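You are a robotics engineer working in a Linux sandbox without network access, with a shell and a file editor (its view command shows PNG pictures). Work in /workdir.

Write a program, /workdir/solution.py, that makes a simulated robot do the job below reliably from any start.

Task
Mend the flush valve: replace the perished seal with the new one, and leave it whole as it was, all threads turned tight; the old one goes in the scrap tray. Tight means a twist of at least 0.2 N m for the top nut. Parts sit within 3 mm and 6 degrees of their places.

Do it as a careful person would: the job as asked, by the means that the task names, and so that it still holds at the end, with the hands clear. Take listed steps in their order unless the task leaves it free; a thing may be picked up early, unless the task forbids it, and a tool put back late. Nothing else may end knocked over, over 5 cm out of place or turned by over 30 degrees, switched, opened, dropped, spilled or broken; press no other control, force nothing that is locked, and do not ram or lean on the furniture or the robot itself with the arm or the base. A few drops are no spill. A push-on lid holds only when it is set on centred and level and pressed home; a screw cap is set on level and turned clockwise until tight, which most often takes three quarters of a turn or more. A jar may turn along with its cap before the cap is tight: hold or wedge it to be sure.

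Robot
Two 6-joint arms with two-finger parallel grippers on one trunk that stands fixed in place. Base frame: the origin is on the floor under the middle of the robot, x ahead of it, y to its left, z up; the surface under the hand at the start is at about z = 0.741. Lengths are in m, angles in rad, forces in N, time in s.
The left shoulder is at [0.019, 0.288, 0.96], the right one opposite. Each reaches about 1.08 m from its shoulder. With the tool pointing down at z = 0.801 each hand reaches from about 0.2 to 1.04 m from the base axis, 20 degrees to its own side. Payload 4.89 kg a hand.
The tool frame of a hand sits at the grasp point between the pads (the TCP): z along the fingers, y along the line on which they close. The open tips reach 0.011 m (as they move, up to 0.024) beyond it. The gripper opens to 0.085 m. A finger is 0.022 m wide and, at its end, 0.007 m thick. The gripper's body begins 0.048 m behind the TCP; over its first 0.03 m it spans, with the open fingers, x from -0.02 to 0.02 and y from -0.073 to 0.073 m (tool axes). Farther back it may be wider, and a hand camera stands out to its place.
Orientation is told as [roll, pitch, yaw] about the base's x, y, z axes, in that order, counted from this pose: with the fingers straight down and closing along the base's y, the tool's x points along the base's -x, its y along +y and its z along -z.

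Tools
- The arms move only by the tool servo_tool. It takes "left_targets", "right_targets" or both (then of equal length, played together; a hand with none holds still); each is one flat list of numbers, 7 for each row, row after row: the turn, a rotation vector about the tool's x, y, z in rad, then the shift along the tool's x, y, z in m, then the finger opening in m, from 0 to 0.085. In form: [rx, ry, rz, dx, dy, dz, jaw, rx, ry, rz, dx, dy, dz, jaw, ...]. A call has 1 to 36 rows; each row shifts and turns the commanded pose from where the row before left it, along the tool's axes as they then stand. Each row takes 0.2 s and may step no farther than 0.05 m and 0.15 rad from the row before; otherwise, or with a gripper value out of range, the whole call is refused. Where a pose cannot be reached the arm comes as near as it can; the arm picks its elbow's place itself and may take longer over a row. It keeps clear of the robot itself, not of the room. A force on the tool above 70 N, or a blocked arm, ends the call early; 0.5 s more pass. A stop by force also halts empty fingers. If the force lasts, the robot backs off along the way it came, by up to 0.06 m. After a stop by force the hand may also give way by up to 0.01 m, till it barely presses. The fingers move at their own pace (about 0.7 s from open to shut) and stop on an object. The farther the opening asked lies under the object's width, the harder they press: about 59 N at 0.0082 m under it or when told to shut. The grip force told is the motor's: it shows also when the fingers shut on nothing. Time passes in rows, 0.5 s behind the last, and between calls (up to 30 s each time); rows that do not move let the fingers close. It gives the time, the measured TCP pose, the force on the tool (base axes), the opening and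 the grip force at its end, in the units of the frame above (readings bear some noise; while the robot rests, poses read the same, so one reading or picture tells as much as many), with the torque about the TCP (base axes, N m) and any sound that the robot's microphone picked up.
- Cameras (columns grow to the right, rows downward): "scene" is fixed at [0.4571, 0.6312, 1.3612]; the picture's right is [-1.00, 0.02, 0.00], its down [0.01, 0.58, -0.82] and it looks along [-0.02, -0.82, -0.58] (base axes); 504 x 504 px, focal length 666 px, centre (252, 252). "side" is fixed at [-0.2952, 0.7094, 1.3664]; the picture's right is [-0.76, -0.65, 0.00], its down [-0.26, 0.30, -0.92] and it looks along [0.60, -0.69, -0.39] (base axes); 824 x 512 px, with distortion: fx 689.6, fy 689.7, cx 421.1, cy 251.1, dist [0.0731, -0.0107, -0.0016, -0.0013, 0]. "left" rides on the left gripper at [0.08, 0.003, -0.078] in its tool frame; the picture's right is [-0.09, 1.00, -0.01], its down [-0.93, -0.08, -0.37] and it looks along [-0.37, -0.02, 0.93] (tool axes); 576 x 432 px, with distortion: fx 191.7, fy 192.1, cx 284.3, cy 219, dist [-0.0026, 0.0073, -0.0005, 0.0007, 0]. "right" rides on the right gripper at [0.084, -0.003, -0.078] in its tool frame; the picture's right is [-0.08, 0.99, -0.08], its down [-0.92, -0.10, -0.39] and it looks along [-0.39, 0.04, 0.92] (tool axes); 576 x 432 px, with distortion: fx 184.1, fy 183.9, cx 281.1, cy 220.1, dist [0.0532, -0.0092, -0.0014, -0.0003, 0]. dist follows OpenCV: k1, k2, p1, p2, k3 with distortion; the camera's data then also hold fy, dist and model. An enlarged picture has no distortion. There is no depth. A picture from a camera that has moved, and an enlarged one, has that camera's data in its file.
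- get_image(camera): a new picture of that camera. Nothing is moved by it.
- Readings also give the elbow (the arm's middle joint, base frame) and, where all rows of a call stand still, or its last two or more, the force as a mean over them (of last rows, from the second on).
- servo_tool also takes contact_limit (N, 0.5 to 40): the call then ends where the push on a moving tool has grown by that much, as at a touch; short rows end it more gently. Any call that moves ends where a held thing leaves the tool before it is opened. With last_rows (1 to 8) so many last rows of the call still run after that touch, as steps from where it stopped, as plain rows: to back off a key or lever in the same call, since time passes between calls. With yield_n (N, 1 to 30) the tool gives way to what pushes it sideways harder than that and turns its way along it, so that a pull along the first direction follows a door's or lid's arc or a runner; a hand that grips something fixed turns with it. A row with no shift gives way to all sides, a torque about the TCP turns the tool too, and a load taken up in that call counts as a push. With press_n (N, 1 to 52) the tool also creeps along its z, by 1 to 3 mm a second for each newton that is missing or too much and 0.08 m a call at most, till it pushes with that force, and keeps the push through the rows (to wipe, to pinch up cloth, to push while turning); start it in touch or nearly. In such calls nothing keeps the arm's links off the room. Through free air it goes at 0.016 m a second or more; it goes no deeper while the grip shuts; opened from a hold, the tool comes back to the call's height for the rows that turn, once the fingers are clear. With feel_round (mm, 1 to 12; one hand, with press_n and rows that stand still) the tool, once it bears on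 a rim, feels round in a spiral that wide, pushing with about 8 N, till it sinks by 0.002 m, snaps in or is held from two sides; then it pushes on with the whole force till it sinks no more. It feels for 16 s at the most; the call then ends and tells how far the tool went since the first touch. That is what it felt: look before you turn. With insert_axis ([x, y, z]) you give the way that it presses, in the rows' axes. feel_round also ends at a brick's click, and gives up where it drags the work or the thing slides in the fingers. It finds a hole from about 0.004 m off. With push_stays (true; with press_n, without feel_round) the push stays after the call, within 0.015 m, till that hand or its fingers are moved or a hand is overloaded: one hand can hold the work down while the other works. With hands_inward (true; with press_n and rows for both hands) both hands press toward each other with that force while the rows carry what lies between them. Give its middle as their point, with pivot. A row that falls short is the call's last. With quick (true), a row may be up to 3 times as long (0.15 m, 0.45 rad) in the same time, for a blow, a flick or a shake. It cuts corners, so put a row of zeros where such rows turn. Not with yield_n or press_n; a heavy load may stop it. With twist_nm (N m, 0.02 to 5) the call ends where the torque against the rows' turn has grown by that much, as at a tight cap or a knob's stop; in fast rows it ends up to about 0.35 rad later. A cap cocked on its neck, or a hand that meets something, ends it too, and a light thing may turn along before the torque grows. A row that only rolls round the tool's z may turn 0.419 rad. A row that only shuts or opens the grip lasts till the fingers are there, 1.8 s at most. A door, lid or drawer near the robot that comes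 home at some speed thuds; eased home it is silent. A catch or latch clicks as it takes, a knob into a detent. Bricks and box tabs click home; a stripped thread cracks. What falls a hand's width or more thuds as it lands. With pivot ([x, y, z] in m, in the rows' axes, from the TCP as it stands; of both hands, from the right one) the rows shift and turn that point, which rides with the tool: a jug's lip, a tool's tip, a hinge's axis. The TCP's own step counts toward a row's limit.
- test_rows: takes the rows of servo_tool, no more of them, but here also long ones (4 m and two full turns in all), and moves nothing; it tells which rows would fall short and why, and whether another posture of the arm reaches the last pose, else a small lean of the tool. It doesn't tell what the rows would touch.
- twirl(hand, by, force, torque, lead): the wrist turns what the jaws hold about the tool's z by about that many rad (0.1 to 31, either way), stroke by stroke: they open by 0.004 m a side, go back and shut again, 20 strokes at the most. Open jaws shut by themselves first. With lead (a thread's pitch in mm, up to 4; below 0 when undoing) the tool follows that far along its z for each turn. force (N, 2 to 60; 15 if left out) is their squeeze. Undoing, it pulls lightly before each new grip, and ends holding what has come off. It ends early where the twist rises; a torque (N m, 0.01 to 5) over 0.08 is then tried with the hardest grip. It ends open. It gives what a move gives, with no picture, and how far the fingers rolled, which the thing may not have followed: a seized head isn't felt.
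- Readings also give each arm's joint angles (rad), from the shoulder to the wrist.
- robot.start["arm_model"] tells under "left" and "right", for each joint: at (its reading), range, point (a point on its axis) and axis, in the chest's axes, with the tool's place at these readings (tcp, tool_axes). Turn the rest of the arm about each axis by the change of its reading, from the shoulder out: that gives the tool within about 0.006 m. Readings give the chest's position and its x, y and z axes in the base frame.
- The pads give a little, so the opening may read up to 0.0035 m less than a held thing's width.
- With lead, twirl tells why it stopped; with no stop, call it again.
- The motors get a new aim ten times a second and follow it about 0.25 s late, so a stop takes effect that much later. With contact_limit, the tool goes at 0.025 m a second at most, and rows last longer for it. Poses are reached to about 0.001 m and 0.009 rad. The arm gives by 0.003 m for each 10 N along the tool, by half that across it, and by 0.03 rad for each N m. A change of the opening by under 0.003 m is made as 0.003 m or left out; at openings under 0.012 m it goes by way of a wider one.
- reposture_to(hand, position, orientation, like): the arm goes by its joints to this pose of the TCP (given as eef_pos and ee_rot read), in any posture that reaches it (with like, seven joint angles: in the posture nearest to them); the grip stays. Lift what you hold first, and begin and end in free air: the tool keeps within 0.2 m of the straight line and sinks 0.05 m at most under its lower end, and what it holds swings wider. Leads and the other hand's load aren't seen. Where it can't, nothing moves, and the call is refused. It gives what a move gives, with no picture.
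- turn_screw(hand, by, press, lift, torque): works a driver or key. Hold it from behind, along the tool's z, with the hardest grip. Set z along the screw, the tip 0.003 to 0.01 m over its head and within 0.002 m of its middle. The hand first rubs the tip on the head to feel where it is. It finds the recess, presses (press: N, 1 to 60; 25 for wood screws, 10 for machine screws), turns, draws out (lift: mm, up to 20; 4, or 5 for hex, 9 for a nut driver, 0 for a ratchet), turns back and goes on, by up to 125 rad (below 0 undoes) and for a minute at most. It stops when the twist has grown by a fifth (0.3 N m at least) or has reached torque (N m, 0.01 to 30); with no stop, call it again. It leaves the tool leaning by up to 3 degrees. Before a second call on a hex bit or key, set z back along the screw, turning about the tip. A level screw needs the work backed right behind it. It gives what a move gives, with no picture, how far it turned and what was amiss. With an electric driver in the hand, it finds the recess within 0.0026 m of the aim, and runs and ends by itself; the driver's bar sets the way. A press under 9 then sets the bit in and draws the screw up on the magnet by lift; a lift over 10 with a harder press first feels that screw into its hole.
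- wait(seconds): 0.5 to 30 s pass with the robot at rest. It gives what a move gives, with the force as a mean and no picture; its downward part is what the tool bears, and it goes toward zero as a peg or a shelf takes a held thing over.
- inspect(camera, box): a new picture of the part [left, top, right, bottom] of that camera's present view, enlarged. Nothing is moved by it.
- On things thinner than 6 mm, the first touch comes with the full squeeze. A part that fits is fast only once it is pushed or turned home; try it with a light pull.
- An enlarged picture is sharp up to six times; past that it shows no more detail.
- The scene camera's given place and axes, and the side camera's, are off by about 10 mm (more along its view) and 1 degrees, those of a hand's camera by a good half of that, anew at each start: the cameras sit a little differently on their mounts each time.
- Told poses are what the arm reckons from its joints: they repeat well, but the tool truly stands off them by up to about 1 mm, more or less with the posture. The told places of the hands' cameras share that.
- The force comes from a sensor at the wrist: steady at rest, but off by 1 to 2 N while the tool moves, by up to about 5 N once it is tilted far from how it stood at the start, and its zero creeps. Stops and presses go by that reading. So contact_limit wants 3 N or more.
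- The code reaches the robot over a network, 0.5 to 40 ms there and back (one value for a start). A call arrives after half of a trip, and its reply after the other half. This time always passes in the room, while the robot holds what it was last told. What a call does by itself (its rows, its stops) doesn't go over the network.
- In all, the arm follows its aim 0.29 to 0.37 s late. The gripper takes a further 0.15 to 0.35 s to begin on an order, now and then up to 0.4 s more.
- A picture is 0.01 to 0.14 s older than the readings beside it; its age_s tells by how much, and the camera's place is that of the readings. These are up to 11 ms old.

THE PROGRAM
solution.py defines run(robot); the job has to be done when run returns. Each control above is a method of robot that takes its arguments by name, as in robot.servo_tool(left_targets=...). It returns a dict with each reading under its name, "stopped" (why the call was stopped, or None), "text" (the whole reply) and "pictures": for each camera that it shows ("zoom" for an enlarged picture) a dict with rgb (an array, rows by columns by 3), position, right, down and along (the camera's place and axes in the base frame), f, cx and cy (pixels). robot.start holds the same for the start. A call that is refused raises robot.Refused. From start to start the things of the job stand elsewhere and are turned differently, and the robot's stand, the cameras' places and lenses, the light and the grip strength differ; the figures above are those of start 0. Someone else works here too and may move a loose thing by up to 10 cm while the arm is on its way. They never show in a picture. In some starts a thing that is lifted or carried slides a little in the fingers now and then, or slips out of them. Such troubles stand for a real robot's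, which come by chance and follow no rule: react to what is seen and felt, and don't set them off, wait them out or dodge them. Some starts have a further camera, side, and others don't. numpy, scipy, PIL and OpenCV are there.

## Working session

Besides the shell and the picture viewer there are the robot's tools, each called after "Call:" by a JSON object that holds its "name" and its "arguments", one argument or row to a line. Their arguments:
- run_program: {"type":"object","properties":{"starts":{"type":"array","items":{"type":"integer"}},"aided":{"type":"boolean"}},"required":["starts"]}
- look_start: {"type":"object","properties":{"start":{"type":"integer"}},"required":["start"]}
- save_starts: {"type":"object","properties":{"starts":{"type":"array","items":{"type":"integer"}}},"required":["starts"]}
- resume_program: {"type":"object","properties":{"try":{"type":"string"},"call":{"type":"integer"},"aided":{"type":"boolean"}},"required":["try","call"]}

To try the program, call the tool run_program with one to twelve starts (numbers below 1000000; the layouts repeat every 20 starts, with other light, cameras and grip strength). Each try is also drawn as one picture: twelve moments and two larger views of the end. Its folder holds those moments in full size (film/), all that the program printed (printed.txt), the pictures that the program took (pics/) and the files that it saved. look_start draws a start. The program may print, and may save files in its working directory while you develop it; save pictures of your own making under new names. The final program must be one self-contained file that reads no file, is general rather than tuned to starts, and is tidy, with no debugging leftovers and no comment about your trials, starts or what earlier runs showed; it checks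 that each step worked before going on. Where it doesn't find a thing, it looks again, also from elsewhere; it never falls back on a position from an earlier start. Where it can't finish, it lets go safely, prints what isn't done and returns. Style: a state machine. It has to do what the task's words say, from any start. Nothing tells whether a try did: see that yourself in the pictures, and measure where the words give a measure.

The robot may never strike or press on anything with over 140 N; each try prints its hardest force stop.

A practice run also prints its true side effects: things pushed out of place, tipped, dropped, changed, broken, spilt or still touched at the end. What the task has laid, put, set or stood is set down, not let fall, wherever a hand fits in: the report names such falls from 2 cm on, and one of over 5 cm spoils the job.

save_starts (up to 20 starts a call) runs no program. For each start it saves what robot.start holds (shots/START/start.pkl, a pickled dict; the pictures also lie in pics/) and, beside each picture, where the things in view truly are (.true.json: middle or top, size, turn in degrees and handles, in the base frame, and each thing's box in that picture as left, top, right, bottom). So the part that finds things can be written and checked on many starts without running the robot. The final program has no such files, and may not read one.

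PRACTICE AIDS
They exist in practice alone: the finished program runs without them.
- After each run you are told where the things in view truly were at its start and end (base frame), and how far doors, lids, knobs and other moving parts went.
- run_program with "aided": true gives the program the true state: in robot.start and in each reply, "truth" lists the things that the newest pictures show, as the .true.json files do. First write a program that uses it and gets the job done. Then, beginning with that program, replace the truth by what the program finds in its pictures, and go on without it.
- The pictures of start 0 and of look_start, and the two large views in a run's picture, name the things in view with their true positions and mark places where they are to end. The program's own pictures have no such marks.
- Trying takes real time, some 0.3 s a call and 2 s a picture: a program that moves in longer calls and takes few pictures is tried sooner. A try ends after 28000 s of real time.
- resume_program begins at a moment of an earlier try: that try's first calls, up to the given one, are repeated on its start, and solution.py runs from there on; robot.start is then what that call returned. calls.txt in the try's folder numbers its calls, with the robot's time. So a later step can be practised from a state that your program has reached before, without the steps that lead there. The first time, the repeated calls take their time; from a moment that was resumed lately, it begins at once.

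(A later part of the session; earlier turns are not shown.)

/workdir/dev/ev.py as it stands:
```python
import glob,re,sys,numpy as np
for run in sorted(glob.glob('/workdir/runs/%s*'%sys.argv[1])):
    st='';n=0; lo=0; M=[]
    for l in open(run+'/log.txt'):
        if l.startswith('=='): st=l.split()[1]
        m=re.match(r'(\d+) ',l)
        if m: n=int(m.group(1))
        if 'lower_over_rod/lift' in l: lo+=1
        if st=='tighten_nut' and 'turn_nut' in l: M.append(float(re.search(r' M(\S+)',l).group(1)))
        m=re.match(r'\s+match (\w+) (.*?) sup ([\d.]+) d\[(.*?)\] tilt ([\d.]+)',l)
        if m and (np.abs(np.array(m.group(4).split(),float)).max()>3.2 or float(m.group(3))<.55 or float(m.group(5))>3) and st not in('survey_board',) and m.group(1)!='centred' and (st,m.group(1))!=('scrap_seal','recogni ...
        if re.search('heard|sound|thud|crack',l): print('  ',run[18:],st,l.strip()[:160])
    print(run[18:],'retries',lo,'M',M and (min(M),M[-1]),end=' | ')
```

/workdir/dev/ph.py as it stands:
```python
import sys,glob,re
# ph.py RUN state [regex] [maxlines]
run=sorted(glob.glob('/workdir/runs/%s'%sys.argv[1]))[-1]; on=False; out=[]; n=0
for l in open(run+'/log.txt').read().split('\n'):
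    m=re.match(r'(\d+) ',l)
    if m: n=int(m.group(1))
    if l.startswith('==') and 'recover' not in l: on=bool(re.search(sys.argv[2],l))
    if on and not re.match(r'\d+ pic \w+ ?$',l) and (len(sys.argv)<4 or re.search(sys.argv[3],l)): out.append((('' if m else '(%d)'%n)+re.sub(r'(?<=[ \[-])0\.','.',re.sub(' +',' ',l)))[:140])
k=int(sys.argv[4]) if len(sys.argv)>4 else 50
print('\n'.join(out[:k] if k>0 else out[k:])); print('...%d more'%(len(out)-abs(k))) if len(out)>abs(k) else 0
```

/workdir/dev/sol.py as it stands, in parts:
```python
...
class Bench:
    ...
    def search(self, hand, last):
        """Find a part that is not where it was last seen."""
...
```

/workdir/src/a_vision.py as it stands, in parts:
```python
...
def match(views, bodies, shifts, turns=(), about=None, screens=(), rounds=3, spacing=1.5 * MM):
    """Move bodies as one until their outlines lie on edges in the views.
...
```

Call:
{"name": "run_program", "arguments": {
  "starts": [17,19,30,35,36,20,21,22,23,24,25,26],
  "aided": true
}}

```text
start 17: the program ran to its end; ended at 567 s after 385 calls; force stops 0; side effects: none; picture: runs/016_start17/film.png
truly, at the start (base frame, m): new seal middle [0.53, 0.182, 0.769], turned -71.0 degrees; lift tube middle [0.476, -0.022, 0.814], turned -92.0 degrees; valve float middle [0.476, -0.022, 0.8], turned -92.0 degrees; valve housing middle [0.476, -0.022, 0.815], turned -92.0 degrees; top nut middle [0.476, -0.022, 0.877], turned 43.0 degrees; perished seal middle [0.476, -0.022, 0.778], turned -92.0 degrees; scrap top [0.492, -0.219, 0.758], turned 135.0 degrees; scrap tray middle [0.492, -0.219, 0.767], turned 135.0 degrees; yellow t-shirt middle [0.672, 0.406, 0.77], its own corners (two of the hem, then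 the upper outer ends) [[0.61, 0.426, 0.743], [0.636, 0.338, 0.743], [0.665, 0.31, 0.743], [0.631, 0.489, 0.743]], the middle of its top edge [0.771, 0.382, 0.743], 20% lying open; valve leaflet middle [0.769, -0.078, 0.874], turned -90.0 degrees; flush valve base middle [0.476, -0.022, 0.816], turned -92.0 degrees; valve board middle [0.438, -0.021, 0.754], turned -92.0 degrees
truly, at the end (base frame, m): new seal middle [0.477, -0.022, 0.779], turned -69.0 degrees; lift tube middle [0.477, -0.022, 0.814], turned -93.0 degrees; valve float middle [0.476, -0.022, 0.8], turned -93.0 degrees; valve housing middle [0.476, -0.022, 0.815], turned -92.0 degrees; top nut middle [0.476, -0.022, 0.877], turned 5.0 degrees; perished seal middle [0.493, -0.218, 0.761], turned -110.0 degrees; scrap top [0.493, -0.219, 0.758], turned 135.0 degrees; scrap tray middle [0.493, -0.219, 0.767], turned 135.0 degrees; yellow t-shirt middle [0.672, 0.406, 0.77], its own corners (two of the hem, then the upper outer ends) [[0.61, 0.426, 0.743], [0.636, 0.338, 0.743], [0.665, 0.31, 0.743], [0.631, 0.489, 0.743]], the middle of its top edge [0.771, 0.382, 0.743], 20% lying open; flush valve base middle [0.476, -0.022, 0.816], turned -93.0 degrees; valve board middle [0.438, -0.021, 0.754], turned -92.0 degrees; fire extinguisher middle [0.638, -0.582, 0.909], turned 178.0 degrees
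Setback while trying to start the nut on its thread: the nut is not between the fingers
The valve is mended and the old seal is in the scrap tray.

start 19: the program ran to its end; ended at 509 s after 357 calls; force stops 0; side effects: none; picture: runs/016_start19/film.png
truly, at the start (base frame, m): new seal middle [0.54, 0.146, 0.76], turned 71.0 degrees; lift tube middle [0.482, -0.06, 0.807], turned -93.0 degrees; valve float middle [0.482, -0.06, 0.792], turned -93.0 degrees; valve housing middle [0.482, -0.06, 0.808], turned -93.0 degrees; top nut middle [0.482, -0.06, 0.872], turned -93.0 degrees; perished seal middle [0.482, -0.06, 0.77], turned -93.0 degrees; scrap top [0.511, -0.266, 0.749], turned -15.0 degrees; scrap tray middle [0.511, -0.266, 0.758], turned -15.0 degrees; valve leaflet middle [0.789, -0.075, 0.865], turned -89.0 degrees; fire extinguisher middle [0.633, -0.624, 0.898], turned 177.0 degrees; yellow t-shirt middle [0.683, 0.365, 0.76], its own corners (two of the hem, then the upper outer ends) [[0.621, 0.386, 0.734], [0.645, 0.298, 0.734], [0.674, 0.269, 0.733], [0.643, 0.449, 0.733]], the middle of its top edge [0.781, 0.339, 0.734], 20% lying open; flush valve base middle [0.482, -0.06, 0.809], turned -93.0 degrees; valve board middle [0.442, -0.058, 0.745], turned -93.0 degrees
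truly, at the end (base frame, m): new seal middle [0.482, -0.06, 0.77], turned 70.0 degrees; lift tube middle [0.482, -0.06, 0.807], turned -93.0 degrees; valve float middle [0.482, -0.06, 0.792], turned -94.0 degrees; valve housing middle [0.481, -0.06, 0.808], turned -93.0 degrees; top nut middle [0.482, -0.06, 0.872], turned -94.0 degrees; perished seal middle [0.513, -0.266, 0.752], turned -125.0 degrees; scrap top [0.512, -0.266, 0.749], turned -15.0 degrees; scrap tray middle [0.512, -0.266, 0.758], turned -15.0 degrees; yellow t-shirt middle [0.683, 0.365, 0.76], its own corners (two of the hem, then the upper outer ends) [[0.621, 0.386, 0.734], [0.645, 0.298, 0.734], [0.674, 0.269, 0.733], [0.643, 0.449, 0.733]], the middle of its top edge [0.781, 0.339, 0.734], 20% lying open; flush valve base middle [0.482, -0.06, 0.809], turned -94.0 degrees; valve board middle [0.442, -0.058, 0.745], turned -93.0 degrees; fire extinguisher middle [0.633, -0.624, 0.898], turned 177.0 degrees
The valve is mended and the old seal is in the scrap tray.

start 30: the program ran to its end; ended at 550 s after 375 calls; force stops 0; side effects: none; picture: runs/016_start30/film.png
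truly, at the start (base frame, m): new seal middle [0.687, 0.181, 0.761], turned -55.0 degrees; lift tube middle [0.749, -0.007, 0.805], turned -60.0 degrees; valve float middle [0.749, -0.007, 0.791], turned -60.0 degrees; valve housing middle [0.749, -0.007, 0.806], turned -60.0 degrees; top nut middle [0.749, -0.007, 0.868], turned 71.0 degrees; perished seal middle [0.749, -0.007, 0.77], turned -60.0 degrees; scrap top [0.863, -0.171, 0.751], turned 124.0 degrees
truly, at the end (base frame, m): new seal middle [0.75, -0.007, 0.77], turned -79.0 degrees; lift tube middle [0.749, -0.006, 0.805], turned -55.0 degrees; valve float middle [0.749, -0.006, 0.791], turned -64.0 degrees; valve housing middle [0.749, -0.007, 0.806], turned -60.0 degrees; top nut middle [0.749, -0.007, 0.866], turned -10.0 degrees; perished seal middle [0.863, -0.172, 0.754], turned -81.0 degrees; scrap top [0.864, -0.171, 0.751], turned 124.0 degrees; scrap tray middle [0.864, -0.171, 0.76], turned 124.0 degrees; yellow t-shirt middle [0.687, 0.46, 0.763], its own corners (two of the hem, then the upper outer ends) [[0.624, 0.444, 0.736], [0.693, 0.383, 0.736], [0.732, 0.375, 0.736], [0.608, 0.509, 0.736]], the middle of its top edge [0.784, 0.493, 0.736], 20% lying open; flush valve base middle [0.749, -0.007, 0.807], turned -60.0 degrees; valve board middle [0.717, -0.026, 0.746], turned -60.0 degrees; fire extinguisher middle [1.187, -0.395, 0.9], turned -150.0 degrees
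The valve is mended and the old seal is in the scrap tray.

start 35: the program ran to its end; ended at 514 s after 343 calls; force stops 0; side effects: none; picture: runs/016_start35/film.png
truly, at the start (base frame, m): new seal middle [0.543, 0.194, 0.772], turned 101.0 degrees; lift tube middle [0.488, -0.012, 0.818], turned -92.0 degrees; valve float middle [0.488, -0.012, 0.803], turned -92.0 degrees; valve housing middle [0.488, -0.012, 0.819], turned -92.0 degrees; top nut middle [0.488, -0.012, 0.884], turned 105.0 degrees; perished seal middle [0.488, -0.012, 0.782], turned -92.0 degrees; scrap top [0.525, -0.233, 0.761], turned -14.0 degrees; scrap tray middle [0.525, -0.233, 0.769], turned -14.0 degrees; flush valve base middle [0.488, -0.012, 0.82], turned -92.0 degrees; valve board middle [0.449, -0.01, 0.757], turned -92.0 degrees; valve leaflet middle [0.766, 0.006, 0.877], turned -100.0 degrees
truly, at the end (base frame, m): new seal middle [0.488, -0.012, 0.782], turned 97.0 degrees; lift tube middle [0.489, -0.012, 0.818], turned -92.0 degrees; valve float middle [0.489, -0.012, 0.803], turned -92.0 degrees; valve housing middle [0.488, -0.012, 0.819], turned -89.0 degrees; top nut middle [0.488, -0.012, 0.882], turned -50.0 degrees; perished seal middle [0.525, -0.234, 0.764], turned -130.0 degrees; scrap top [0.526, -0.233, 0.761], turned -14.0 degrees; scrap tray middle [0.526, -0.233, 0.769], turned -14.0 degrees; yellow t-shirt middle [0.687, 0.415, 0.772], its own corners (two of the hem, then the upper outer ends) [[0.624, 0.435, 0.746], [0.649, 0.347, 0.746], [0.679, 0.318, 0.745], [0.646, 0.498, 0.745]], the middle of its top edge [0.785, 0.39, 0.746], 20% lying open; flush valve base middle [0.488, -0.012, 0.82], turned -94.0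 degrees; valve board middle [0.449, -0.01, 0.757], turned -92.0 degrees; fire extinguisher middle [0.645, -0.574, 0.91], turned 178.0 degrees
The valve is mended and the old seal is in the scrap tray.

start 36: the program ran to its end; ended at 411 s after 291 calls; force stops 0; side effects: none; picture: runs/016_start36/film.png
truly, at the start (base frame, m): new seal middle [0.557, 0.195, 0.766], turned -89.0 degrees; lift tube middle [0.493, -0.012, 0.813], turned -94.0 degrees; valve float middle [0.493, -0.012, 0.798], turned -94.0 degrees; valve housing middle [0.493, -0.012, 0.814], turned -94.0 degrees; top nut middle [0.493, -0.012, 0.878], turned -94.0 degrees; perished seal middle [0.493, -0.012, 0.776], turned -94.0 degrees; scrap top [0.508, -0.219, 0.755], turned 68.0 degrees; scrap tray middle [0.508, -0.219, 0.764], turned 68.0 degrees; valve leaflet middle [0.738, -0.111, 0.871], turned -100.0 degrees; yellow t-shirt middle [0.706, 0.407, 0.766], its own corners (two of the hem, then the upper outer ends) [[0.644, 0.43, 0.74], [0.666, 0.341, 0.74], [0.694, 0.312, 0.74], [0.668, 0.493, 0.74]], the middle of its top edge [0.803, 0.379, 0.74], 20% lying open; fire extinguisher middle [0.631, -0.575, 0.908], turned 176.0 degrees; flush valve base middle [0.493, -0.012, 0.815], turned -94.0 degrees; valve board middle [0.454, -0.009, 0.751], turned -94.0 degrees
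truly, at the end (base frame, m): new seal middle [0.555, 0.193, 0.766], turned -90.0 degrees; lift tube middle [0.382, 0.148, 0.785], turned -94.0 degrees; valve float middle [0.382, 0.148, 0.77], turned -94.0 degrees; valve housing middle [0.354, -0.001, 0.806], turned -95.0 degrees; top nut middle [0.363, -0.132, 0.76], turned -33.0 degrees; perished seal middle [0.507, -0.225, 0.758], turned -128.0 degrees; scrap top [0.508, -0.219, 0.755], turned 68.0 degrees; scrap tray middle [0.508, -0.219, 0.764], turned 68.0 degrees; yellow t-shirt middle [0.706, 0.407, 0.766], its own corners (two of the hem, then the upper outer ends) [[0.644, 0.43, 0.74], [0.666, 0.341, 0.74], [0.694, 0.312, 0.74], [0.668, 0.493, 0.74]], the middle of its top edge [0.803, 0.379, 0.74], 20% lying open; flush valve base middle [0.493, -0.012, 0.815], turned -94.0 degrees; valve board middle [0.454, -0.009, 0.751], turned -94.0 degrees; fire extinguisher middle [0.631, -0.575, 0.908], turned 176.0 degrees
Setback while trying to fit the new seal: the left fingers shut to 0.051 m, not 0.055 m
Setback while trying to fit the new seal: the left fingers shut to 0.051 m, not 0.055 m
Setback while trying to fit the new seal: the left fingers shut to 0.051 m, not 0.055 m
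Setback while trying to fit the new seal: the left fingers shut to 0.051 m, not 0.055 m
Setback while trying to fit the new seal: the left fingers shut to 0.051 m, not 0.055 m
Not done: fit the new seal; put back the tube and the float; put back the housing; start the nut on its thread; tighten the nut; inspect the work

start 20: the program ran to its end; ended at 545 s after 365 calls; force stops 0; side effects: none; picture: runs/016_start20/film.png
truly, at the start (base frame, m): new seal middle [0.483, 0.136, 0.767], turned -55.0 degrees; valve housing middle [0.443, -0.064, 0.812], turned -89.0 degrees; top nut middle [0.443, -0.064, 0.873], turned 70.0 degrees; perished seal middle [0.443, -0.064, 0.776], turned -89.0 degrees; scrap top [0.452, -0.252, 0.757], turned -71.0 degrees; fire extinguisher middle [0.631, -0.616, 0.908], turned -179.0 degrees; yellow t-shirt middle [0.621, 0.372, 0.769], its own corners (two of the hem, then the upper outer ends) [[0.557, 0.389, 0.743], [0.587, 0.302, 0.743], [0.618, 0.275, 0.742], [0.576, 0.454, 0.742]], the middle of its top edge [0.72, 0.352, 0.743], 20% lying open; scrap tray middle [0.452, -0.252, 0.766], turned -71.0 degrees; valve leaflet middle [0.777, -0.138, 0.874], turned -72.0 degrees
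truly, at the end (base frame, m): new seal middle [0.443, -0.064, 0.776], turned -51.0 degrees; valve housing middle [0.442, -0.064, 0.812], turned -90.0 degrees; top nut middle [0.443, -0.064, 0.872], turned -157.0 degrees; perished seal middle [0.451, -0.252, 0.76], turned -68.0 degrees; scrap top [0.452, -0.251, 0.757], turned -71.0 degrees; scrap tray middle [0.452, -0.251, 0.766], turned -71.0 degrees; yellow t-shirt middle [0.621, 0.372, 0.769], its own corners (two of the hem, then the upper outer ends) [[0.557, 0.389, 0.743], [0.587, 0.302, 0.743], [0.618, 0.275, 0.742], [0.576, 0.454, 0.742]], the middle of its top edge [0.72, 0.352, 0.743], 20% lying open; flush valve base middle [0.443, -0.064, 0.813], turned -91.0 degrees; valve board middle [0.405, -0.065, 0.753], turned -89.0 degrees; fire extinguisher middle [0.631, -0.616, 0.908], turned -179.0 degrees
The valve is mended and the old seal is in the scrap tray.

start 21: the program ran to its end; ended at 624 s after 442 calls; force stops 0; side effects: none; picture: runs/016_start21/film.png
truly, at the start (base frame, m): new seal middle [0.866, 0.204, 0.769], turned -85.0 degrees; lift tube middle [0.824, -0.005, 0.815], turned -89.0 degrees; valve float middle [0.824, -0.005, 0.8], turned -89.0 degrees; valve housing middle [0.824, -0.005, 0.816], turned -89.0 degrees; top nut middle [0.824, -0.005, 0.878], turned -89.0 degrees; perished seal middle [0.824, -0.005, 0.779], turned -89.0 degrees; scrap top [0.865, -0.2, 0.758], turned 33.0 degrees; scrap tray middle [0.865, -0.2, 0.766], turned 33.0 degrees; valve board middle [0.786, -0.006, 0.754], turned -89.0 degrees; flush valve base middle [0.824, -0.005, 0.817], turned -89.0 degrees
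truly, at the end (base frame, m): new seal middle [0.827, -0.006, 0.779], turned -108.0 degrees; lift tube middle [0.826, -0.005, 0.815], turned -88.0 degrees; valve float middle [0.827, -0.005, 0.8], turned -88.0 degrees; valve housing middle [0.827, -0.005, 0.816], turned -88.0 degrees; top nut middle [0.671, -0.032, 0.763], turned -32.0 degrees; perished seal middle [0.864, -0.203, 0.761], turned -121.0 degrees; scrap top [0.866, -0.2, 0.758], turned 32.0 degrees; scrap tray middle [0.866, -0.2, 0.766], turned 32.0 degrees; yellow t-shirt middle [0.995, 0.433, 0.77], its own corners (two of the hem, then the upper outer ends) [[0.932, 0.45, 0.744], [0.962, 0.363, 0.744], [0.993, 0.337, 0.743], [0.949, 0.514, 0.743]], the middle of its top edge [1.095, 0.415, 0.744], 20% lying open; flush valve base middle [0.826, -0.005, 0.817], turned -89.0 degrees; valve board middle [0.787, -0.006, 0.754], turned -89.0 degrees; fire extinguisher middle [1.018, -0.558, 0.907], turned -179.0 degrees
Setback while trying to put back the housing: the housing does not sit in its place
Setback while trying to put back the housing: the housing does not sit in its place
Setback while trying to put back the housing: the housing does not sit in its place
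Setback while trying to put back the housing: the housing does not sit in its place
Setback while trying to put back the housing: the housing does not sit in its place
Not done: put back the housing; start the nut on its thread; tighten the nut; inspect the work

start 22: the program ran to its end; ended at 510 s after 350 calls; force stops 0; side effects: none; picture: runs/016_start22/film.png
truly, at the start (base frame, m): new seal middle [0.561, 0.224, 0.765], turned -101.0 degrees; lift tube middle [0.53, 0.014, 0.812], turned -87.0 degrees; valve float middle [0.53, 0.014, 0.797], turned -87.0 degrees; valve housing middle [0.53, 0.014, 0.813], turned -87.0 degrees; top nut middle [0.53, 0.014, 0.877], turned -4.0 degrees; perished seal middle [0.53, 0.014, 0.775], turned -87.0 degrees; scrap top [0.568, -0.19, 0.754], turned 175.0 degrees; scrap tray middle [0.568, -0.19, 0.762], turned 175.0 degrees; flush valve base middle [0.53, 0.014, 0.814], turned -87.0 degrees; valve board middle [0.491, 0.012, 0.75], turned -87.0 degrees; yellow t-shirt middle [0.689, 0.457, 0.765], its own corners (two of the hem, then the upper outer ends) [[0.626, 0.472, 0.739], [0.658, 0.386, 0.739], [0.69, 0.36, 0.738], [0.641, 0.537, 0.738]], the middle of its top edge [0.79, 0.441, 0.739], 20% lying open; valve leaflet middle [0.77, 0.024, 0.87], turned -92.0 degrees
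truly, at the end (base frame, m): new seal middle [0.53, 0.014, 0.775], turned -102.0 degrees; lift tube middle [0.531, 0.014, 0.812], turned -87.0 degrees; valve float middle [0.531, 0.014, 0.797], turned -87.0 degrees; valve housing middle [0.53, 0.014, 0.813], turned -88.0 degrees; top nut middle [0.53, 0.014, 0.877], turned -47.0 degrees; perished seal middle [0.57, -0.192, 0.757], turned -122.0 degrees; scrap top [0.569, -0.191, 0.754], turned 175.0 degrees; scrap tray middle [0.569, -0.191, 0.762], turned 175.0 degrees; yellow t-shirt middle [0.689, 0.457, 0.765], its own corners (two of the hem, then the upper outer ends) [[0.626, 0.472, 0.739], [0.658, 0.386, 0.739], [0.69, 0.36, 0.738], [0.641, 0.537, 0.738]], the middle of its top edge [0.79, 0.441, 0.739], 20% lying open; flush valve base middle [0.53, 0.014, 0.814], turned -88.0 degrees; valve board middle [0.491, 0.012, 0.75], turned -87.0 degrees; fire extinguisher middle [0.736, -0.53, 0.905], turned -177.0 degrees
The valve is mended and the old seal is in the scrap tray.

start 23: the program ran to its end; ended at 440 s after 393 calls; force stops 0; side effects: none; picture: runs/016_start23/film.png
truly, at the start (base frame, m): new seal middle [0.567, 0.261, 0.772], turned -93.0 degrees; lift tube middle [0.511, 0.058, 0.818], turned -93.0 degrees; valve float middle [0.511, 0.058, 0.804], turned -93.0 degrees; valve housing middle [0.511, 0.058, 0.819], turned -93.0 degrees; top nut middle [0.511, 0.058, 0.884], turned 138.0 degrees; perished seal middle [0.511, 0.058, 0.782], turned -93.0 degrees; scrap top [0.524, -0.154, 0.761], turned 88.0 degrees; scrap tray middle [0.524, -0.154, 0.769], turned 88.0 degrees; yellow t-shirt middle [0.712, 0.483, 0.772], its own corners (two of the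 hem, then the upper outer ends) [[0.65, 0.504, 0.745], [0.675, 0.415, 0.745], [0.704, 0.386, 0.745], [0.672, 0.567, 0.745]], the middle of its top edge [0.811, 0.457, 0.746], 20% lying open; valve leaflet middle [0.749, 0.045, 0.876], turned -90.0 degrees; flush valve base middle [0.511, 0.058, 0.82], turned -93.0 degrees; valve board middle [0.471, 0.06, 0.756], turned -93.0 degrees; fire extinguisher middle [0.663, -0.503, 0.912], turned 177.0 degrees
truly, at the end (base frame, m): new seal middle [0.512, 0.057, 0.782], turned -117.0 degrees; lift tube middle [0.512, 0.057, 0.818], turned -92.0 degrees; valve float middle [0.513, 0.057, 0.804], turned -92.0 degrees; valve housing middle [0.512, 0.057, 0.819], turned -92.0 degrees; top nut middle [0.378, -0.147, 0.766], turned -103.0 degrees; perished seal middle [0.522, -0.154, 0.764], turned -126.0 degrees; scrap top [0.525, -0.154, 0.761], turned 88.0 degrees; scrap tray middle [0.525, -0.154, 0.769], turned 88.0 degrees; yellow t-shirt middle [0.712, 0.483, 0.772], its own corners (two of the hem, then the upper outer ends) [[0.65, 0.504, 0.745], [0.675, 0.415, 0.745], [0.704, 0.386, 0.745], [0.672, 0.567, 0.745]], the middle of its top edge [0.811, 0.457, 0.746], 20% lying open; flush valve base middle [0.512, 0.057, 0.82], turned -93.0 degrees; fire extinguisher middle [0.663, -0.503, 0.912], turned 177.0 degrees; valve board middle [0.471, 0.06, 0.756], turned -93.0 degrees
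Setback while trying to start the nut on its thread: the nut is not between the fingers
Setback while trying to start the nut on its thread: the left hand does not reach the place of the nut
Setback while trying to start the nut on its thread: the left hand does not reach the place of the nut
Setback while trying to start the nut on its thread: the left hand does not reach the place of the nut
Setback while trying to start the nut on its thread: the left hand does not reach the place of the nut
Not done: start the nut on its thread; tighten the nut; inspect the work

start 24: the program ran to its end; ended at 528 s after 357 calls; force stops 0; side effects: none; picture: runs/016_start24/film.png
truly, at the start (base frame, m): new seal middle [0.509, 0.206, 0.758], turned -109.0 degrees; lift tube middle [0.494, -0.009, 0.805], turned -80.0 degrees; valve float middle [0.494, -0.009, 0.79], turned -80.0 degrees; valve housing middle [0.494, -0.009, 0.806], turned -80.0 degrees; top nut middle [0.494, -0.009, 0.872], turned 144.0 degrees; perished seal middle [0.494, -0.009, 0.768], turned -80.0 degrees; scrap top [0.54, -0.206, 0.747], turned -145.0 degrees; fire extinguisher middle [0.763, -0.527, 0.897], turned -170.0 degrees; scrap tray middle [0.54, -0.206, 0.756], turned -145.0 degrees; flush valve base middle [0.494, -0.009, 0.807], turned -80.0 degrees; yellow t-shirt middle [0.6, 0.449, 0.758], its own corners (two of the hem, then the upper outer ends) [[0.535, 0.456, 0.732], [0.578, 0.375, 0.732], [0.612, 0.353, 0.731], [0.543, 0.523, 0.731]], the middle of its top edge [0.702, 0.445, 0.732], 20% lying open; valve leaflet middle [0.777, 0.033, 0.863], turned -96.0 degrees; valve board middle [0.455, -0.016, 0.743], turned -80.0 degrees
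truly, at the end (base frame, m): new seal middle [0.494, -0.009, 0.768], turned -109.0 degrees; lift tube middle [0.494, -0.008, 0.805], turned -78.0 degrees; valve float middle [0.494, -0.008, 0.79], turned -77.0 degrees; valve housing middle [0.494, -0.009, 0.806], turned -84.0 degrees; top nut middle [0.494, -0.009, 0.87], turned -30.0 degrees; perished seal middle [0.54, -0.203, 0.75], turned -115.0 degrees; scrap top [0.54, -0.206, 0.747], turned -145.0 degrees; scrap tray middle [0.54, -0.206, 0.756], turned -145.0 degrees; yellow t-shirt middle [0.6, 0.449, 0.758], its own corners (two of the hem, then the upper outer ends) [[0.535, 0.456, 0.732], [0.578, 0.375, 0.732], [0.612, 0.353, 0.731], [0.543, 0.523, 0.731]], the middle of its top edge [0.702, 0.445, 0.732], 20% lying open; flush valve base middle [0.494, -0.009, 0.807], turned -82.0 degrees; valve board middle [0.455, -0.015, 0.743], turned -80.0 degrees; fire extinguisher middle [0.763, -0.527, 0.897], turned -170.0 degrees
The valve is mended and the old seal is in the scrap tray.

start 25: the program ran to its end; ended at 513 s after 358 calls; force stops 0; side effects: none; picture: runs/016_start25/film.png
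truly, at the start (base frame, m): new seal middle [0.537, 0.101, 0.758], turned -72.0 degrees; valve float middle [0.466, -0.089, 0.788], turned -97.0 degrees; valve housing middle [0.466, -0.089, 0.803], turned -97.0 degrees; top nut middle [0.466, -0.089, 0.862], turned -97.0 degrees; perished seal middle [0.466, -0.089, 0.767], turned -97.0 degrees; scrap top [0.454, -0.3, 0.748], turned 163.0 degrees; valve leaflet middle [0.728, -0.032, 0.865], turned -99.0 degrees; fire extinguisher middle [0.577, -0.665, 0.897], turned 173.0 degrees; flush valve base middle [0.466, -0.089, 0.804], turned -97.0 degrees; valve board middle [0.43, -0.084, 0.744], turned -97.0 degrees; scrap tray middle [0.454, -0.3, 0.757], turned 163.0 degrees; yellow t-shirt middle [0.702, 0.319, 0.76], its own corners (two of the hem, then the upper outer ends) [[0.642, 0.345, 0.734], [0.659, 0.254, 0.734], [0.686, 0.224, 0.733], [0.669, 0.406, 0.733]], the middle of its top edge [0.798, 0.286, 0.734], 20% lying open
truly, at the end (base frame, m): new seal middle [0.467, -0.089, 0.767], turned -76.0 degrees; lift tube middle [0.467, -0.089, 0.802], turned -97.0 degrees; valve float middle [0.467, -0.089, 0.788], turned -97.0 degrees; valve housing middle [0.467, -0.089, 0.803], turned -98.0 degrees; top nut middle [0.467, -0.089, 0.862], turned 101.0 degrees; perished seal middle [0.452, -0.303, 0.751], turned -83.0 degrees; scrap top [0.454, -0.3, 0.748], turned 163.0 degrees; scrap tray middle [0.454, -0.3, 0.757], turned 163.0 degrees; yellow t-shirt middle [0.702, 0.319, 0.76], its own corners (two of the hem, then the upper outer ends) [[0.642, 0.345, 0.734], [0.659, 0.254, 0.734], [0.686, 0.224, 0.733], [0.669, 0.406, 0.733]], the middle of its top edge [0.798, 0.286, 0.734], 20% lying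 open; flush valve base middle [0.467, -0.089, 0.804], turned -98.0 degrees; valve board middle [0.43, -0.084, 0.744], turned -97.0 degrees; fire extinguisher middle [0.577, -0.665, 0.897], turned 173.0 degrees
The valve is mended and the old seal is in the scrap tray.

start 26: the program ran to its end; ended at 598 s after 392 calls; force stops 0; side effects: none; picture: runs/016_start26/film.png
truly, at the start (base frame, m): new seal middle [0.656, 0.143, 0.773], turned -99.0 degrees; lift tube middle [0.567, -0.042, 0.817], turned -104.0 degrees; valve float middle [0.567, -0.042, 0.803], turned -104.0 degrees; valve housing middle [0.567, -0.042, 0.818], turned -104.0 degrees; top nut middle [0.567, -0.042, 0.88], turned 67.0 degrees; perished seal middle [0.567, -0.042, 0.782], turned -104.0 degrees; scrap top [0.544, -0.238, 0.763], turned 14.0 degrees; scrap tray middle [0.544, -0.238, 0.771], turned 14.0 degrees; yellow t-shirt middle [0.851, 0.334, 0.774], its own corners (two of the hem, then the upper outer ends) [[0.794, 0.367, 0.748], [0.8, 0.275, 0.748], [0.823, 0.241, 0.748], [0.828, 0.424, 0.748]], the middle of its top edge [0.942, 0.289, 0.748], 20% lying open; valve leaflet middle [0.82, -0.028, 0.879], turned -105.0 degrees; flush valve base middle [0.567, -0.042, 0.819], turned -104.0 degrees; fire extinguisher middle [0.607, -0.624, 0.914], turned 166.0 degrees; valve board middle [0.531, -0.033, 0.758], turned -104.0 degrees
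truly, at the end (base frame, m): new seal middle [0.568, -0.042, 0.783], turned -101.0 degrees; lift tube middle [0.568, -0.043, 0.817], turned -105.0 degrees; valve float middle [0.567, -0.043, 0.803], turned -105.0 degrees; valve housing middle [0.567, -0.042, 0.818], turned -106.0 degrees; top nut middle [0.567, -0.042, 0.879], turned -94.0 degrees; perished seal middle [0.541, -0.239, 0.766], turned -136.0 degrees; scrap top [0.545, -0.238, 0.763], turned 14.0 degrees; scrap tray middle [0.545, -0.238, 0.771], turned 14.0 degrees; yellow t-shirt middle [0.851, 0.334, 0.774], its own corners (two of the hem, then the upper outer ends) [[0.794, 0.367, 0.748], [0.8, 0.275, 0.748], [0.823, 0.241, 0.748], [0.828, 0.424, 0.748]], the middle of its top edge [0.942, 0.289, 0.748], 20% lying open; flush valve base middle [0.567, -0.042, 0.819], turned -105.0 degrees; valve board middle [0.531, -0.033, 0.758], turned -104.0 degrees; fire extinguisher middle [0.607, -0.624, 0.914], turned 166.0 degrees
Setback while trying to take off the housing: the left hand was stopped: stopped in row 9 (left hand): the held thing left the tool; the commanded pose is now the measured one
The valve is mended and the old seal is in the scrap tray.
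```

```bash
cd /workdir; python dev/ev.py 016 | grep -v 'start23' | cut -c1-200; echo; python dev/ph.py 016_start26 park_housing '\{|SET|match' 14| cut -c1-150; echo; python dev/ph.py 016_start23 'park_nut|start_nut' '\{|SET|match|test' 22 | cut -c1-150
```

```text
   start17 301 start_nut recognise nut sup .00 d[-1.2 .0 -.6] tilt .0 ERR[32.4 52.3 -.0] ttilt 0
   start17 301 start_nut recognise nut sup .00 d[-.4 -.1 .0] tilt .0 ERR[32.0 52.2 .6] ttilt 0
   start17 309 start_nut recognise nut sup .00 d[3.2 -5.8 3.5] tilt .0 ERR[36.8 46.5 4.1] ttilt 0
   start17 313 start_nut recognise nut sup .27 d[-9.3 .8 8.3] tilt .0 ERR[253.8 -245.4 9.0] ttilt 0
   start17 314 start_nut recognise nut sup .97 d[-2.1 -5.0 -1.1] tilt .0 ERR[1.0 -1.2 -.5] ttilt 0
start17 retries 0 M (-0.11, 0.39) | start19 retries 1 M (-0.23, 0.38) | start20 retries 0 M (-0.16, 0.39) |    start21 329 fit_housing see_rod_top rod end sup .00 d[.0 .0 .0] tilt .0 ERR[-.4 .2 .2] tt
   start24 262 fit_housing recognise housing sup .71 d[27.6 -16.1 1.6] tilt .0 ERR[-2.4 1.1 2.3] ttilt 0
start24 retries 0 M (-0.23, 0.4) | start25 retries 1 M (-0.13, 0.39) |    start26 park_housing 123 l set_down/travel t176 [438.9 -8.6 888.1] F[0.4 -0.1 0.2] M-0.01 g58.3 stopped in row 9 (left hand): 
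   start26 131 park_housing recognise housing sup .37 d[-2.3 .2 2.7] tilt .0 ERR[.3 -.3 56.1] ttilt 0
   start26 135 park_housing recognise housing sup .97 d[-5.9 -7.1 -.6] tilt .0 ERR[.7 -.6 -.3] ttilt 0
start26 retries 0 M (-0.16, 0.4) | start30 retries 1 M (-0.16, 0.39) | start35 retries 0 M (-0.1, 0.38) | start36 retries 0 M [] | 

112 l approach/travel t161 [566.7 -42.8 908.0] F[.8 -.1 .4] M-.01 g85.2 {umb nut [525 -168 525] y-104 t0}
113 pic left {umb nut [540 -109 525] y-104 t0} {umb nut [525 -168 525] y-104 t0}
(113) match recognise housing sup .89 d[.6 .1 -.3] tilt .0 ERR[.3 -.4 .6] ttilt 0
(113) match recognise housing sup .88 d[-.1 .2 .0] tilt .0 ERR[.2 -.2 .9] ttilt 0
114 l approach/settle t162 [568.6 -42.0 907.3] F[.3 -.7 .5] M0.02 g85.2 {umb nut [540 -109 525] y-104 t0} {umb nut [525 -168 525] y-104 t0}
115 l approach/settle t163 [567.7 -42.3 907.4] F[.5 .1 .3] M-.03 g85.2 {umb nut [540 -109 525] y-104 t0} {umb nut [525 -168 525] y-104 t0}
116 l approach/feel t166 [567.7 -42.0 842.1] F[.5 -.4 .4] M-.03 g85.2 {umb nut [540 -109 525] y-104 t0} {umb nut [525 -168 525] y-104 t0}
117 pic left {umb nut [540 -109 525] y-104 t0} {umb nut [525 -168 525] y-104 t0}
(117) match recognise housing sup .91 d[.2 -.3 -.4] tilt .0 ERR[.4 -.5 .5] ttilt 0
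(117) match recognise housing sup .87 d[-.1 .1 .0] tilt .0 ERR[.3 -.4 .9] ttilt 0
118 l approach/settle t168 [568.8 -43.1 843.0] F[.3 .2 .6] M-.02 g85.2 {umb nut [540 -109 525] y-104 t0} {umb nut [525 -168 525] y-104 t0}
119 l approach/settle t169 [568.3 -41.6 842.0] F[.4 .6 1.2] M-.04 g85.2 {umb nut [540 -109 525] y-104 t0} {umb nut [525 -168 525] y-104 t0}
120 l shut/set_jaw t170 [568.4 -41.5 842.2] F[.7 .8 1.2] M-.03 g69.6 {umb nut [540 -109 525] y-104 t0} {umb nut [525 -168 525] y-104 t0}
121 l lift_off/lift t174 [567.5 -41.8 973.4] F[.6 .1 -.4] M-.07 g69.6 {housing [567 -42 949] y-104 t0}
...32 more

99 l lift_off/lift t140 [510.5 57.6 930.4] F[.1 .5 -.4] M-.02 g29.7 {top nut [510 58 912] y64 t0}
100 l park/roll t142 [511.0 58.0 930.3] F[.2 .8 -.6] M0.00 g29.7 {top nut [511 58 911] y-85 t0}
102 l set_down/travel t145 [386.1 -65.8 830.3] F[.2 .3 -.4] M0.01 g29.7 {top nut [386 -66 812] y-102 t0}
(103) match review_load nut sup 1.00 d[1.4 -.5 .6] tilt .5 ERR[.8 -.3 .4] ttilt 0
104 l set_down/settle t146 [385.4 -66.6 824.2] F[.5 .3 .1] M0.01 g29.7 {top nut [386 -66 805] y-102 t0}
106 l set_down/feel t150 [385.1 -66.1 785.0] F[.0 .5 1.0] M0.02 g29.7 TOUCH {top nut [385 -65 766] y-102 t1}
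(109) match recognise nut sup .92 d[-.1 -.3 -.7] tilt .0 ERR[.5 -1.6 -.6] ttilt 0
(109) match recognise nut sup .92 d[-.3 .3 .0] tilt .0 ERR[.2 -1.2 .1] ttilt 0
(282) match recognise nut sup .92 d[.6 -.5 -.3] tilt .0 ERR[.8 -1.8 -.1] ttilt 0
(282) match recognise nut sup .92 d[-.1 .1 .0] tilt .0 ERR[.7 -1.6 .1] ttilt 0
283 l approach/feel t389 [385.7 -66.1 784.5] F[.3 .4 -.3] M0.02 g45.1 {top nut [378 -147 766] y-103 t0}
(284) match recognise nut sup .00 d[-.7 -1.9 .8] tilt .0 ERR[7.0 78.5 1.0] ttilt 0
(284) match recognise nut sup .00 d[-.8 -.7 .0] tilt .0 ERR[6.2 77.8 .1] ttilt 0
(284)!! SETBACK Setback('the nut is not between the fingers')
(292) match recognise nut sup .00 d[2.5 -7.1 4.1] tilt .0 ERR[10.2 73.3 4.3] ttilt 0
(296) match recognise nut sup .96 d[1.9 -.7 .6] tilt .0 ERR[-.2 -1.3 .7] ttilt 0
(296) match recognise nut sup .96 d[.2 -.4 .0] tilt .0 ERR[-.0 -1.7 .1] ttilt 0
297 test left hand would fall short: row 9, 10, 11 (row 9: the arm would meet the other arm; short by .02 m and .0 rad; no clear posture rea
298 test left hand would fall short: row 8, 9, 10, 11 (row 8: the arm would meet the other arm; short by .004 m and .0 rad; no clear posture
299 test left hand would fall short: row 8, 9, 10, 11 (row 8: the arm would meet the other arm; short by .005 m and .0 rad; no clear posture
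300 test left hand would fall short: row 8, 9, 10, 11 (row 8: the arm would meet the other arm; short by .006 m and .0 rad; no clear posture
301 test left hand would fall short: row 8, 9, 10, 11 (row 8: the arm would meet the other arm; short by .004 m and .0 rad; no clear posture
...71 more
```

```bash
cd /workdir && python dev/ph.py 016_start36 'fit_seal' 'shut|match|feel' 8 | cut -c1-150; grep -E 'calib|true scale' runs/016_start36/log.txt | cut -c1-130; grep -E 'r shut' runs/016_start36/log.txt | cut -c1-100; echo; grep -E 'calib' runs/016_start21/log.txt | cut -c1-130; grep -E 'e board|ve base' runs/016_start21/log.txt | sed -E 's/\{(ft tube|e float|housing|top nut|ew seal|ed seal)[^}]*\}//g' | cut -c1-150 | head -14;  python dev/ph.py 016_start21 'fit_hous' 'check_seated' 3
```

```text
(212) match recognise new seal sup 1.00 d[.5 -.2 -.8] tilt .0 ERR[-.4 -.6 .6] ttilt 0
215 l approach/feel t308 [553.0 197.9 779.6] F[-1.2 -.4 .3] M0.09 g72.4 
(216) match recognise new seal sup .91 d[.1 .0 .2] tilt .0 ERR[-.3 -.6 .9] ttilt 0
219 l shut/set_jaw t313 [550.6 197.6 779.8] F[-4.5 -3.1 2.1] M0.08 g51.1 {ew seal [555 193 767] y-90 t1}
(219)!! SETBACK Setback('the left fingers shut to .051 m, not .055 m')
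(227) match recognise new seal sup 1.00 d[-2.2 -1.2 -.2] tilt .0 ERR[-.5 .2 .7] ttilt 0
229 l approach/feel t329 [550.6 196.9 779.1] F[-1.3 -.7 .6] M0.12 g71.3 
(230) match recognise new seal sup .92 d[.2 -.2 -.1] tilt .0 ERR[-.3 .0 .6] ttilt 0
...17 more
   calib [492.8 -12.2 751.3] scale 0.9989 yaw -4.5 [-5.3 0.2 2.9 7.5 -7.6 -2.7] ERR[-0.2 -0.2 0.2] ttilt 0
   calib [493.3 -11.7 751.6] scale 0.9989 yaw -4.5 [-4.0 2.9 4.0 -1.3 -1.8 5.8] ERR[0.3 0.3 0.5] ttilt 0
   true scale 1.0
168 r shut/set_jaw t240 [491.3 -17.0 789.4] F[0.3 1.1 0.8] M0.01 g51.8 

   calib [823.9 -5.0 755.1] scale 0.9693 yaw 1.5 [0.3 4.8 -7.2 4.0 2.4 -14.3] ERR[-0.1 0.0 0.2] ttilt 0
   calib [824.4 -5.0 755.4] scale 0.9693 yaw 1.5 [-5.4 7.4 4.5 -1.5 -2.4 3.4] ERR[0.4 -0.0 0.5] ttilt 0
60 l nut_lifts_off/lift t73 [823.9 -4.8 897.3] F[-0.0 -0.3 -3.1] M-0.01 g28.8       {ve base [824 -5 819] y-89 t0}
61 l unscrew_nut/nut_lifts_off t74 [824.1 -4.9 895.5] F[-0.3 -0.5 -0.8] M0.01 g28.8       {ve base [824 -5 817] y-89 t0}
68 l nut_lifts_off/lift t87 [824.5 -5.6 898.5] F[0.2 0.0 -2.7] M0.00 g28.3       {ve base [824 -5 819] y-88 t0}
69 l unscrew_nut/nut_lifts_off t88 [824.5 -5.5 896.4] F[-0.4 0.5 -0.7] M0.00 g28.3       {ve base [825 -5 817] y-88 t0}
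76 l nut_lifts_off/lift t101 [824.0 -5.2 899.2] F[-0.0 0.4 -2.6] M-0.02 g28.0       {ve base [824 -6 819] y-88 t0}
77 l unscrew_nut/nut_lifts_off t102 [823.8 -5.2 896.6] F[0.0 0.3 -0.4] M0.00 g28.0       {ve base [824 -6 817] y-88 t0}
84 l nut_lifts_off/lift t115 [823.8 -5.2 900.7] F[-0.1 -0.1 -3.0] M-0.01 g28.0       {ve base [824 -5 819] y-88 t0}
85 l unscrew_nut/nut_lifts_off t116 [824.2 -5.0 898.6] F[-0.1 -0.2 -0.9] M0.03 g28.0       {ve base [824 -5 817] y-88 t0}
90 l nut_lifts_off/lift t127 [824.0 -5.2 902.1] F[-0.1 -0.0 -2.9] M0.00 g28.3       {ve base [824 -6 819] y-88 t0}
91 l unscrew_nut/nut_lifts_off t128 [824.0 -4.9 899.7] F[0.1 0.2 -0.6] M0.01 g28.3       {ve base [824 -6 817] y-88 t0}
96 l nut_lifts_off/lift t139 [824.1 -4.7 902.9] F[0.0 -0.3 -2.6] M0.00 g28.3       {ve base [824 -5 819] y-87 t0}
97 l unscrew_nut/nut_lifts_off t140 [824.3 -4.9 901.0] F[0.1 0.2 -1.8] M0.01 g28.3       {ve base [824 -5 817] y-87 t0}
104 l nut_lifts_off/lift t153 [823.6 -5.1 903.8] F[-0.2 -0.1 -2.5] M0.00 g28.8       {ve base [824 -5 819] y-87 t0}
105 l unscrew_nut/nut_lifts_off t154 [823.8 -5.0 901.3] F[0.3 0.1 -1.9] M0.01 g28.8       {ve base [824 -5 817] y-87 t0}
(304) match check_seated housing sup .83 d[-.2 .6 -.0] tilt .7 ERR[-.3 .3 -.1] ttilt 0
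(336) match check_seated housing sup .78 d[.1 .8 .3] tilt .9 ERR[-.4 .2 .1] ttilt 0
(364) match check_seated housing sup .82 d[-.1 .6 -.2] tilt .7 ERR[-.2 .8 -.0] ttilt 0
...2 more
```

```bash
cd /workdir && cat > dev/yaw.py <<'E'
import glob,re,sys
for run in sorted(glob.glob('/workdir/runs/%s*'%sys.argv[1])):
    st='';out=[];n=0
    for l in open(run+'/log.txt'):
        if l.startswith('=='): st=l.split()[1]
        m=re.match(r'(\d+) ',l)
        if m: n=int(m.group(1))
        m=re.match(r'\s+pillars (\S+) (\S+)',l)
        if m and m.group(2)!='None': out.append('e%+.0f@%d'%((float(m.group(1))-float(m.group(2)))%90-45,n))
        if st in('start_nut','tighten_nut'):
            for k,t in (('housing','H'),('ve base','B')):
                m=re.search(r'\{%s \[.*?\] y(\S+)'%k,l)
                if m and t+m.group(1) not in out: out.append(t+m.group(1))
    print(run[14:17],run[23:],*out[:11])
E
python dev/yaw.py '01[56]'
```

```text
015 10 e+0@35
015 11 e-0@33 e+0@291 e-0@296 H-96
015 13 e-0@33 e-0@276 e+0@281 H-74
015 14 e-0@33 e+0@281 e+0@289 e+1@294 H-104 B-102
015 15 e-0@33
015 16 e-0@33
015 3 e+1@33 e+0@290 e-0@298 e-0@303 H-92 B-93 H-93
015 4 e+1@33 e+0@268 e+0@275 e+1@280 H-81 B-81 B-80
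015 5 e+0@33 e+1@278 e+1@283 B-97 H-99 B-98
015 6 e-0@33 e+1@274 e-1@282 e+1@287 B-104 H-101 H-104
015 7 e+0@33 e+0@279 e-0@284 H-98 B-98 H-97
015 9 e-0@36 e-0@286 e+0@295 H-96 H-97
016 17 e+0@33 e+0@288 e-0@293 H-91 B-92 H-92
016 19 e+1@33 e-0@273 e-0@282 H-92 H-93
016 20 e-0@33 e+0@272 e+0@279 e-0@284 H-90 B-91
016 21 e+0@37 e-2@299 e-1@331 e-1@359 e-1@385 e-1@423
016 22 e-0@33 e+1@271 e-0@276 H-87 B-87
016 23 e+0@33 e-0@269 e+1@278
016 24 e-1@33 e+0@280 e+0@285 H-83
016 25 e-0@33 e+2@276 e-1@285 H-97 B-97
016 26 e+0@33 e+0@298 e+0@303 H-105 B-104
016 30 e+0@35 e+2@285 e+2@294 H-59 B-60 H-60 B-61
016 35 e+0@33 e-0@256 e+1@261 H-88 H-89 B-93
016 36 e-0@33
```

```bash
cd /workdir && for r in 016_start35 016_start24 015_start6; do python dev/ph.py $r 'measure|unscrew|park_hous|fit_hous|start_nut|tighten' 'pillars|\{housing' 99 | sed -E 's/\{(ft tube|e float|top nut|ew seal|ed seal|ve base|umb nut)[^}]*\}//g; s/ t[0-9]+ \[.*\{housing \[[^]]*\]//; s/ t[0-9]\}.*//' | awk '{k=$NF; if(k!=p||/pillars/) printf "%s | ",$0; p=k}' | cut -c1-700; echo; done
```

```text
(33) pillars -46.8 -92.0 | 56 l nut_lifts_off/lift t66 [488.1 -11.6 904.7] F[-.2 -.1 -3.0] M-.02 g28.5    | 57 l unscrew_nut/nut_lifts_off t66 [488.1 -11.7 902.5] F[-.4 -.1 -.7] M-.03 g28.5  {e float [488 -12 803] y-9 | 62 l nut_lifts_off/lift t77 [488.4 -11.8 906.0] F[-.0 .2 -3.0] M0.01 g28.5   { | 63 l unscrew_nut/nut_lifts_off t78 [488.5 -11.7 903.7] F[-.4 .3 -.9] M0.01 g28.5  {e float [488 -12 803] y-92 | 68 l nut_lifts_off/lift t89 [488.6 -11.6 907.0] F[.1 -.2 -2.9] M0.00 g28.8   { | 69 l unscrew_nut/nut_lifts_off t90 [488.8 -11.7 904.8] F[-.1 .2 -.8] M-.01 g28.8  {e float [488 -12 803] y-92 | 76 l nut_lifts_off/lift t102 [488.4 -11.8 907.8] F[.1 -.0 -3.0] M-.02 g28.8    | 77 l unscrew_

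(33) pillars -35.6 -80.0 | 57 l nut_lifts_off/lift t66 [494.4 -8.6 893.0] F[-.1 -.2 -3.4] M-.01 g29.6   {ho | 58 l unscrew_nut/nut_lifts_off t67 [494.4 -8.6 890.9] F[-.2 -.1 -.6] M0.01 g29.6  {e float [494 -9 790] y-80 t | 63 l nut_lifts_off/lift t78 [494.5 -8.6 894.3] F[.0 -.2 -3.5] M0.01 g29.6   {hou | 64 l unscrew_nut/nut_lifts_off t79 [494.3 -9.0 891.8] F[-.3 -.7 -1.7] M0.01 g29.6  {e float [494 -9 790] y-79  | 69 l nut_lifts_off/lift t90 [494.0 -8.7 895.4] F[-.3 -.4 -2.5] M0.00 g29.2   {ho | 70 l unscrew_nut/nut_lifts_off t90 [494.1 -8.7 893.3] F[.2 .2 -.8] M0.02 g29.2   | 77 l nut_lifts_off/lift t103 [494.1 -9.3 895.3] F[.0 -.1 -3.8] M-.02 g29.2   {ho | 78 l unscrew_nut/nut_lifts_off t

(33) pillars -59.2 -104.0 | 59 l nut_lifts_off/lift t69 [567.6 -41.9 902.2] F[.4 .1 -2.4] M0.01 g28.1    | 60 l unscrew_nut/nut_lifts_off t70 [567.9 -42.0 899.5] F[.4 .5 -1.5] M0.00 g28.1  {e float [568 -41 803] y-1 | 65 l nut_lifts_off/lift t81 [567.4 -41.7 902.8] F[.2 .1 -2.4] M-.02 g28.1    | 66 l unscrew_nut/nut_lifts_off t82 [567.6 -41.7 900.7] F[.5 .5 -.9] M0.01 g28.1  {e float [568 -42 803] y-10 | 72 l nut_lifts_off/lift t93 [568.2 -42.3 903.7] F[-.2 -.0 -2.5] M-.02 g28.1  {e float [568 -42 805] y-104 t0 | 73 l unscrew_nut/nut_lifts_off t94 [568.4 -42.3 901.4] F[.3 .4 -.5] M0.00 g28.1  {e float [568 -42 803] y-10 | 80 l nut_lifts_off/lift t106 [568.0 -42.2 905.0] F[.6 .4 -2.4] M-.01 g
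```

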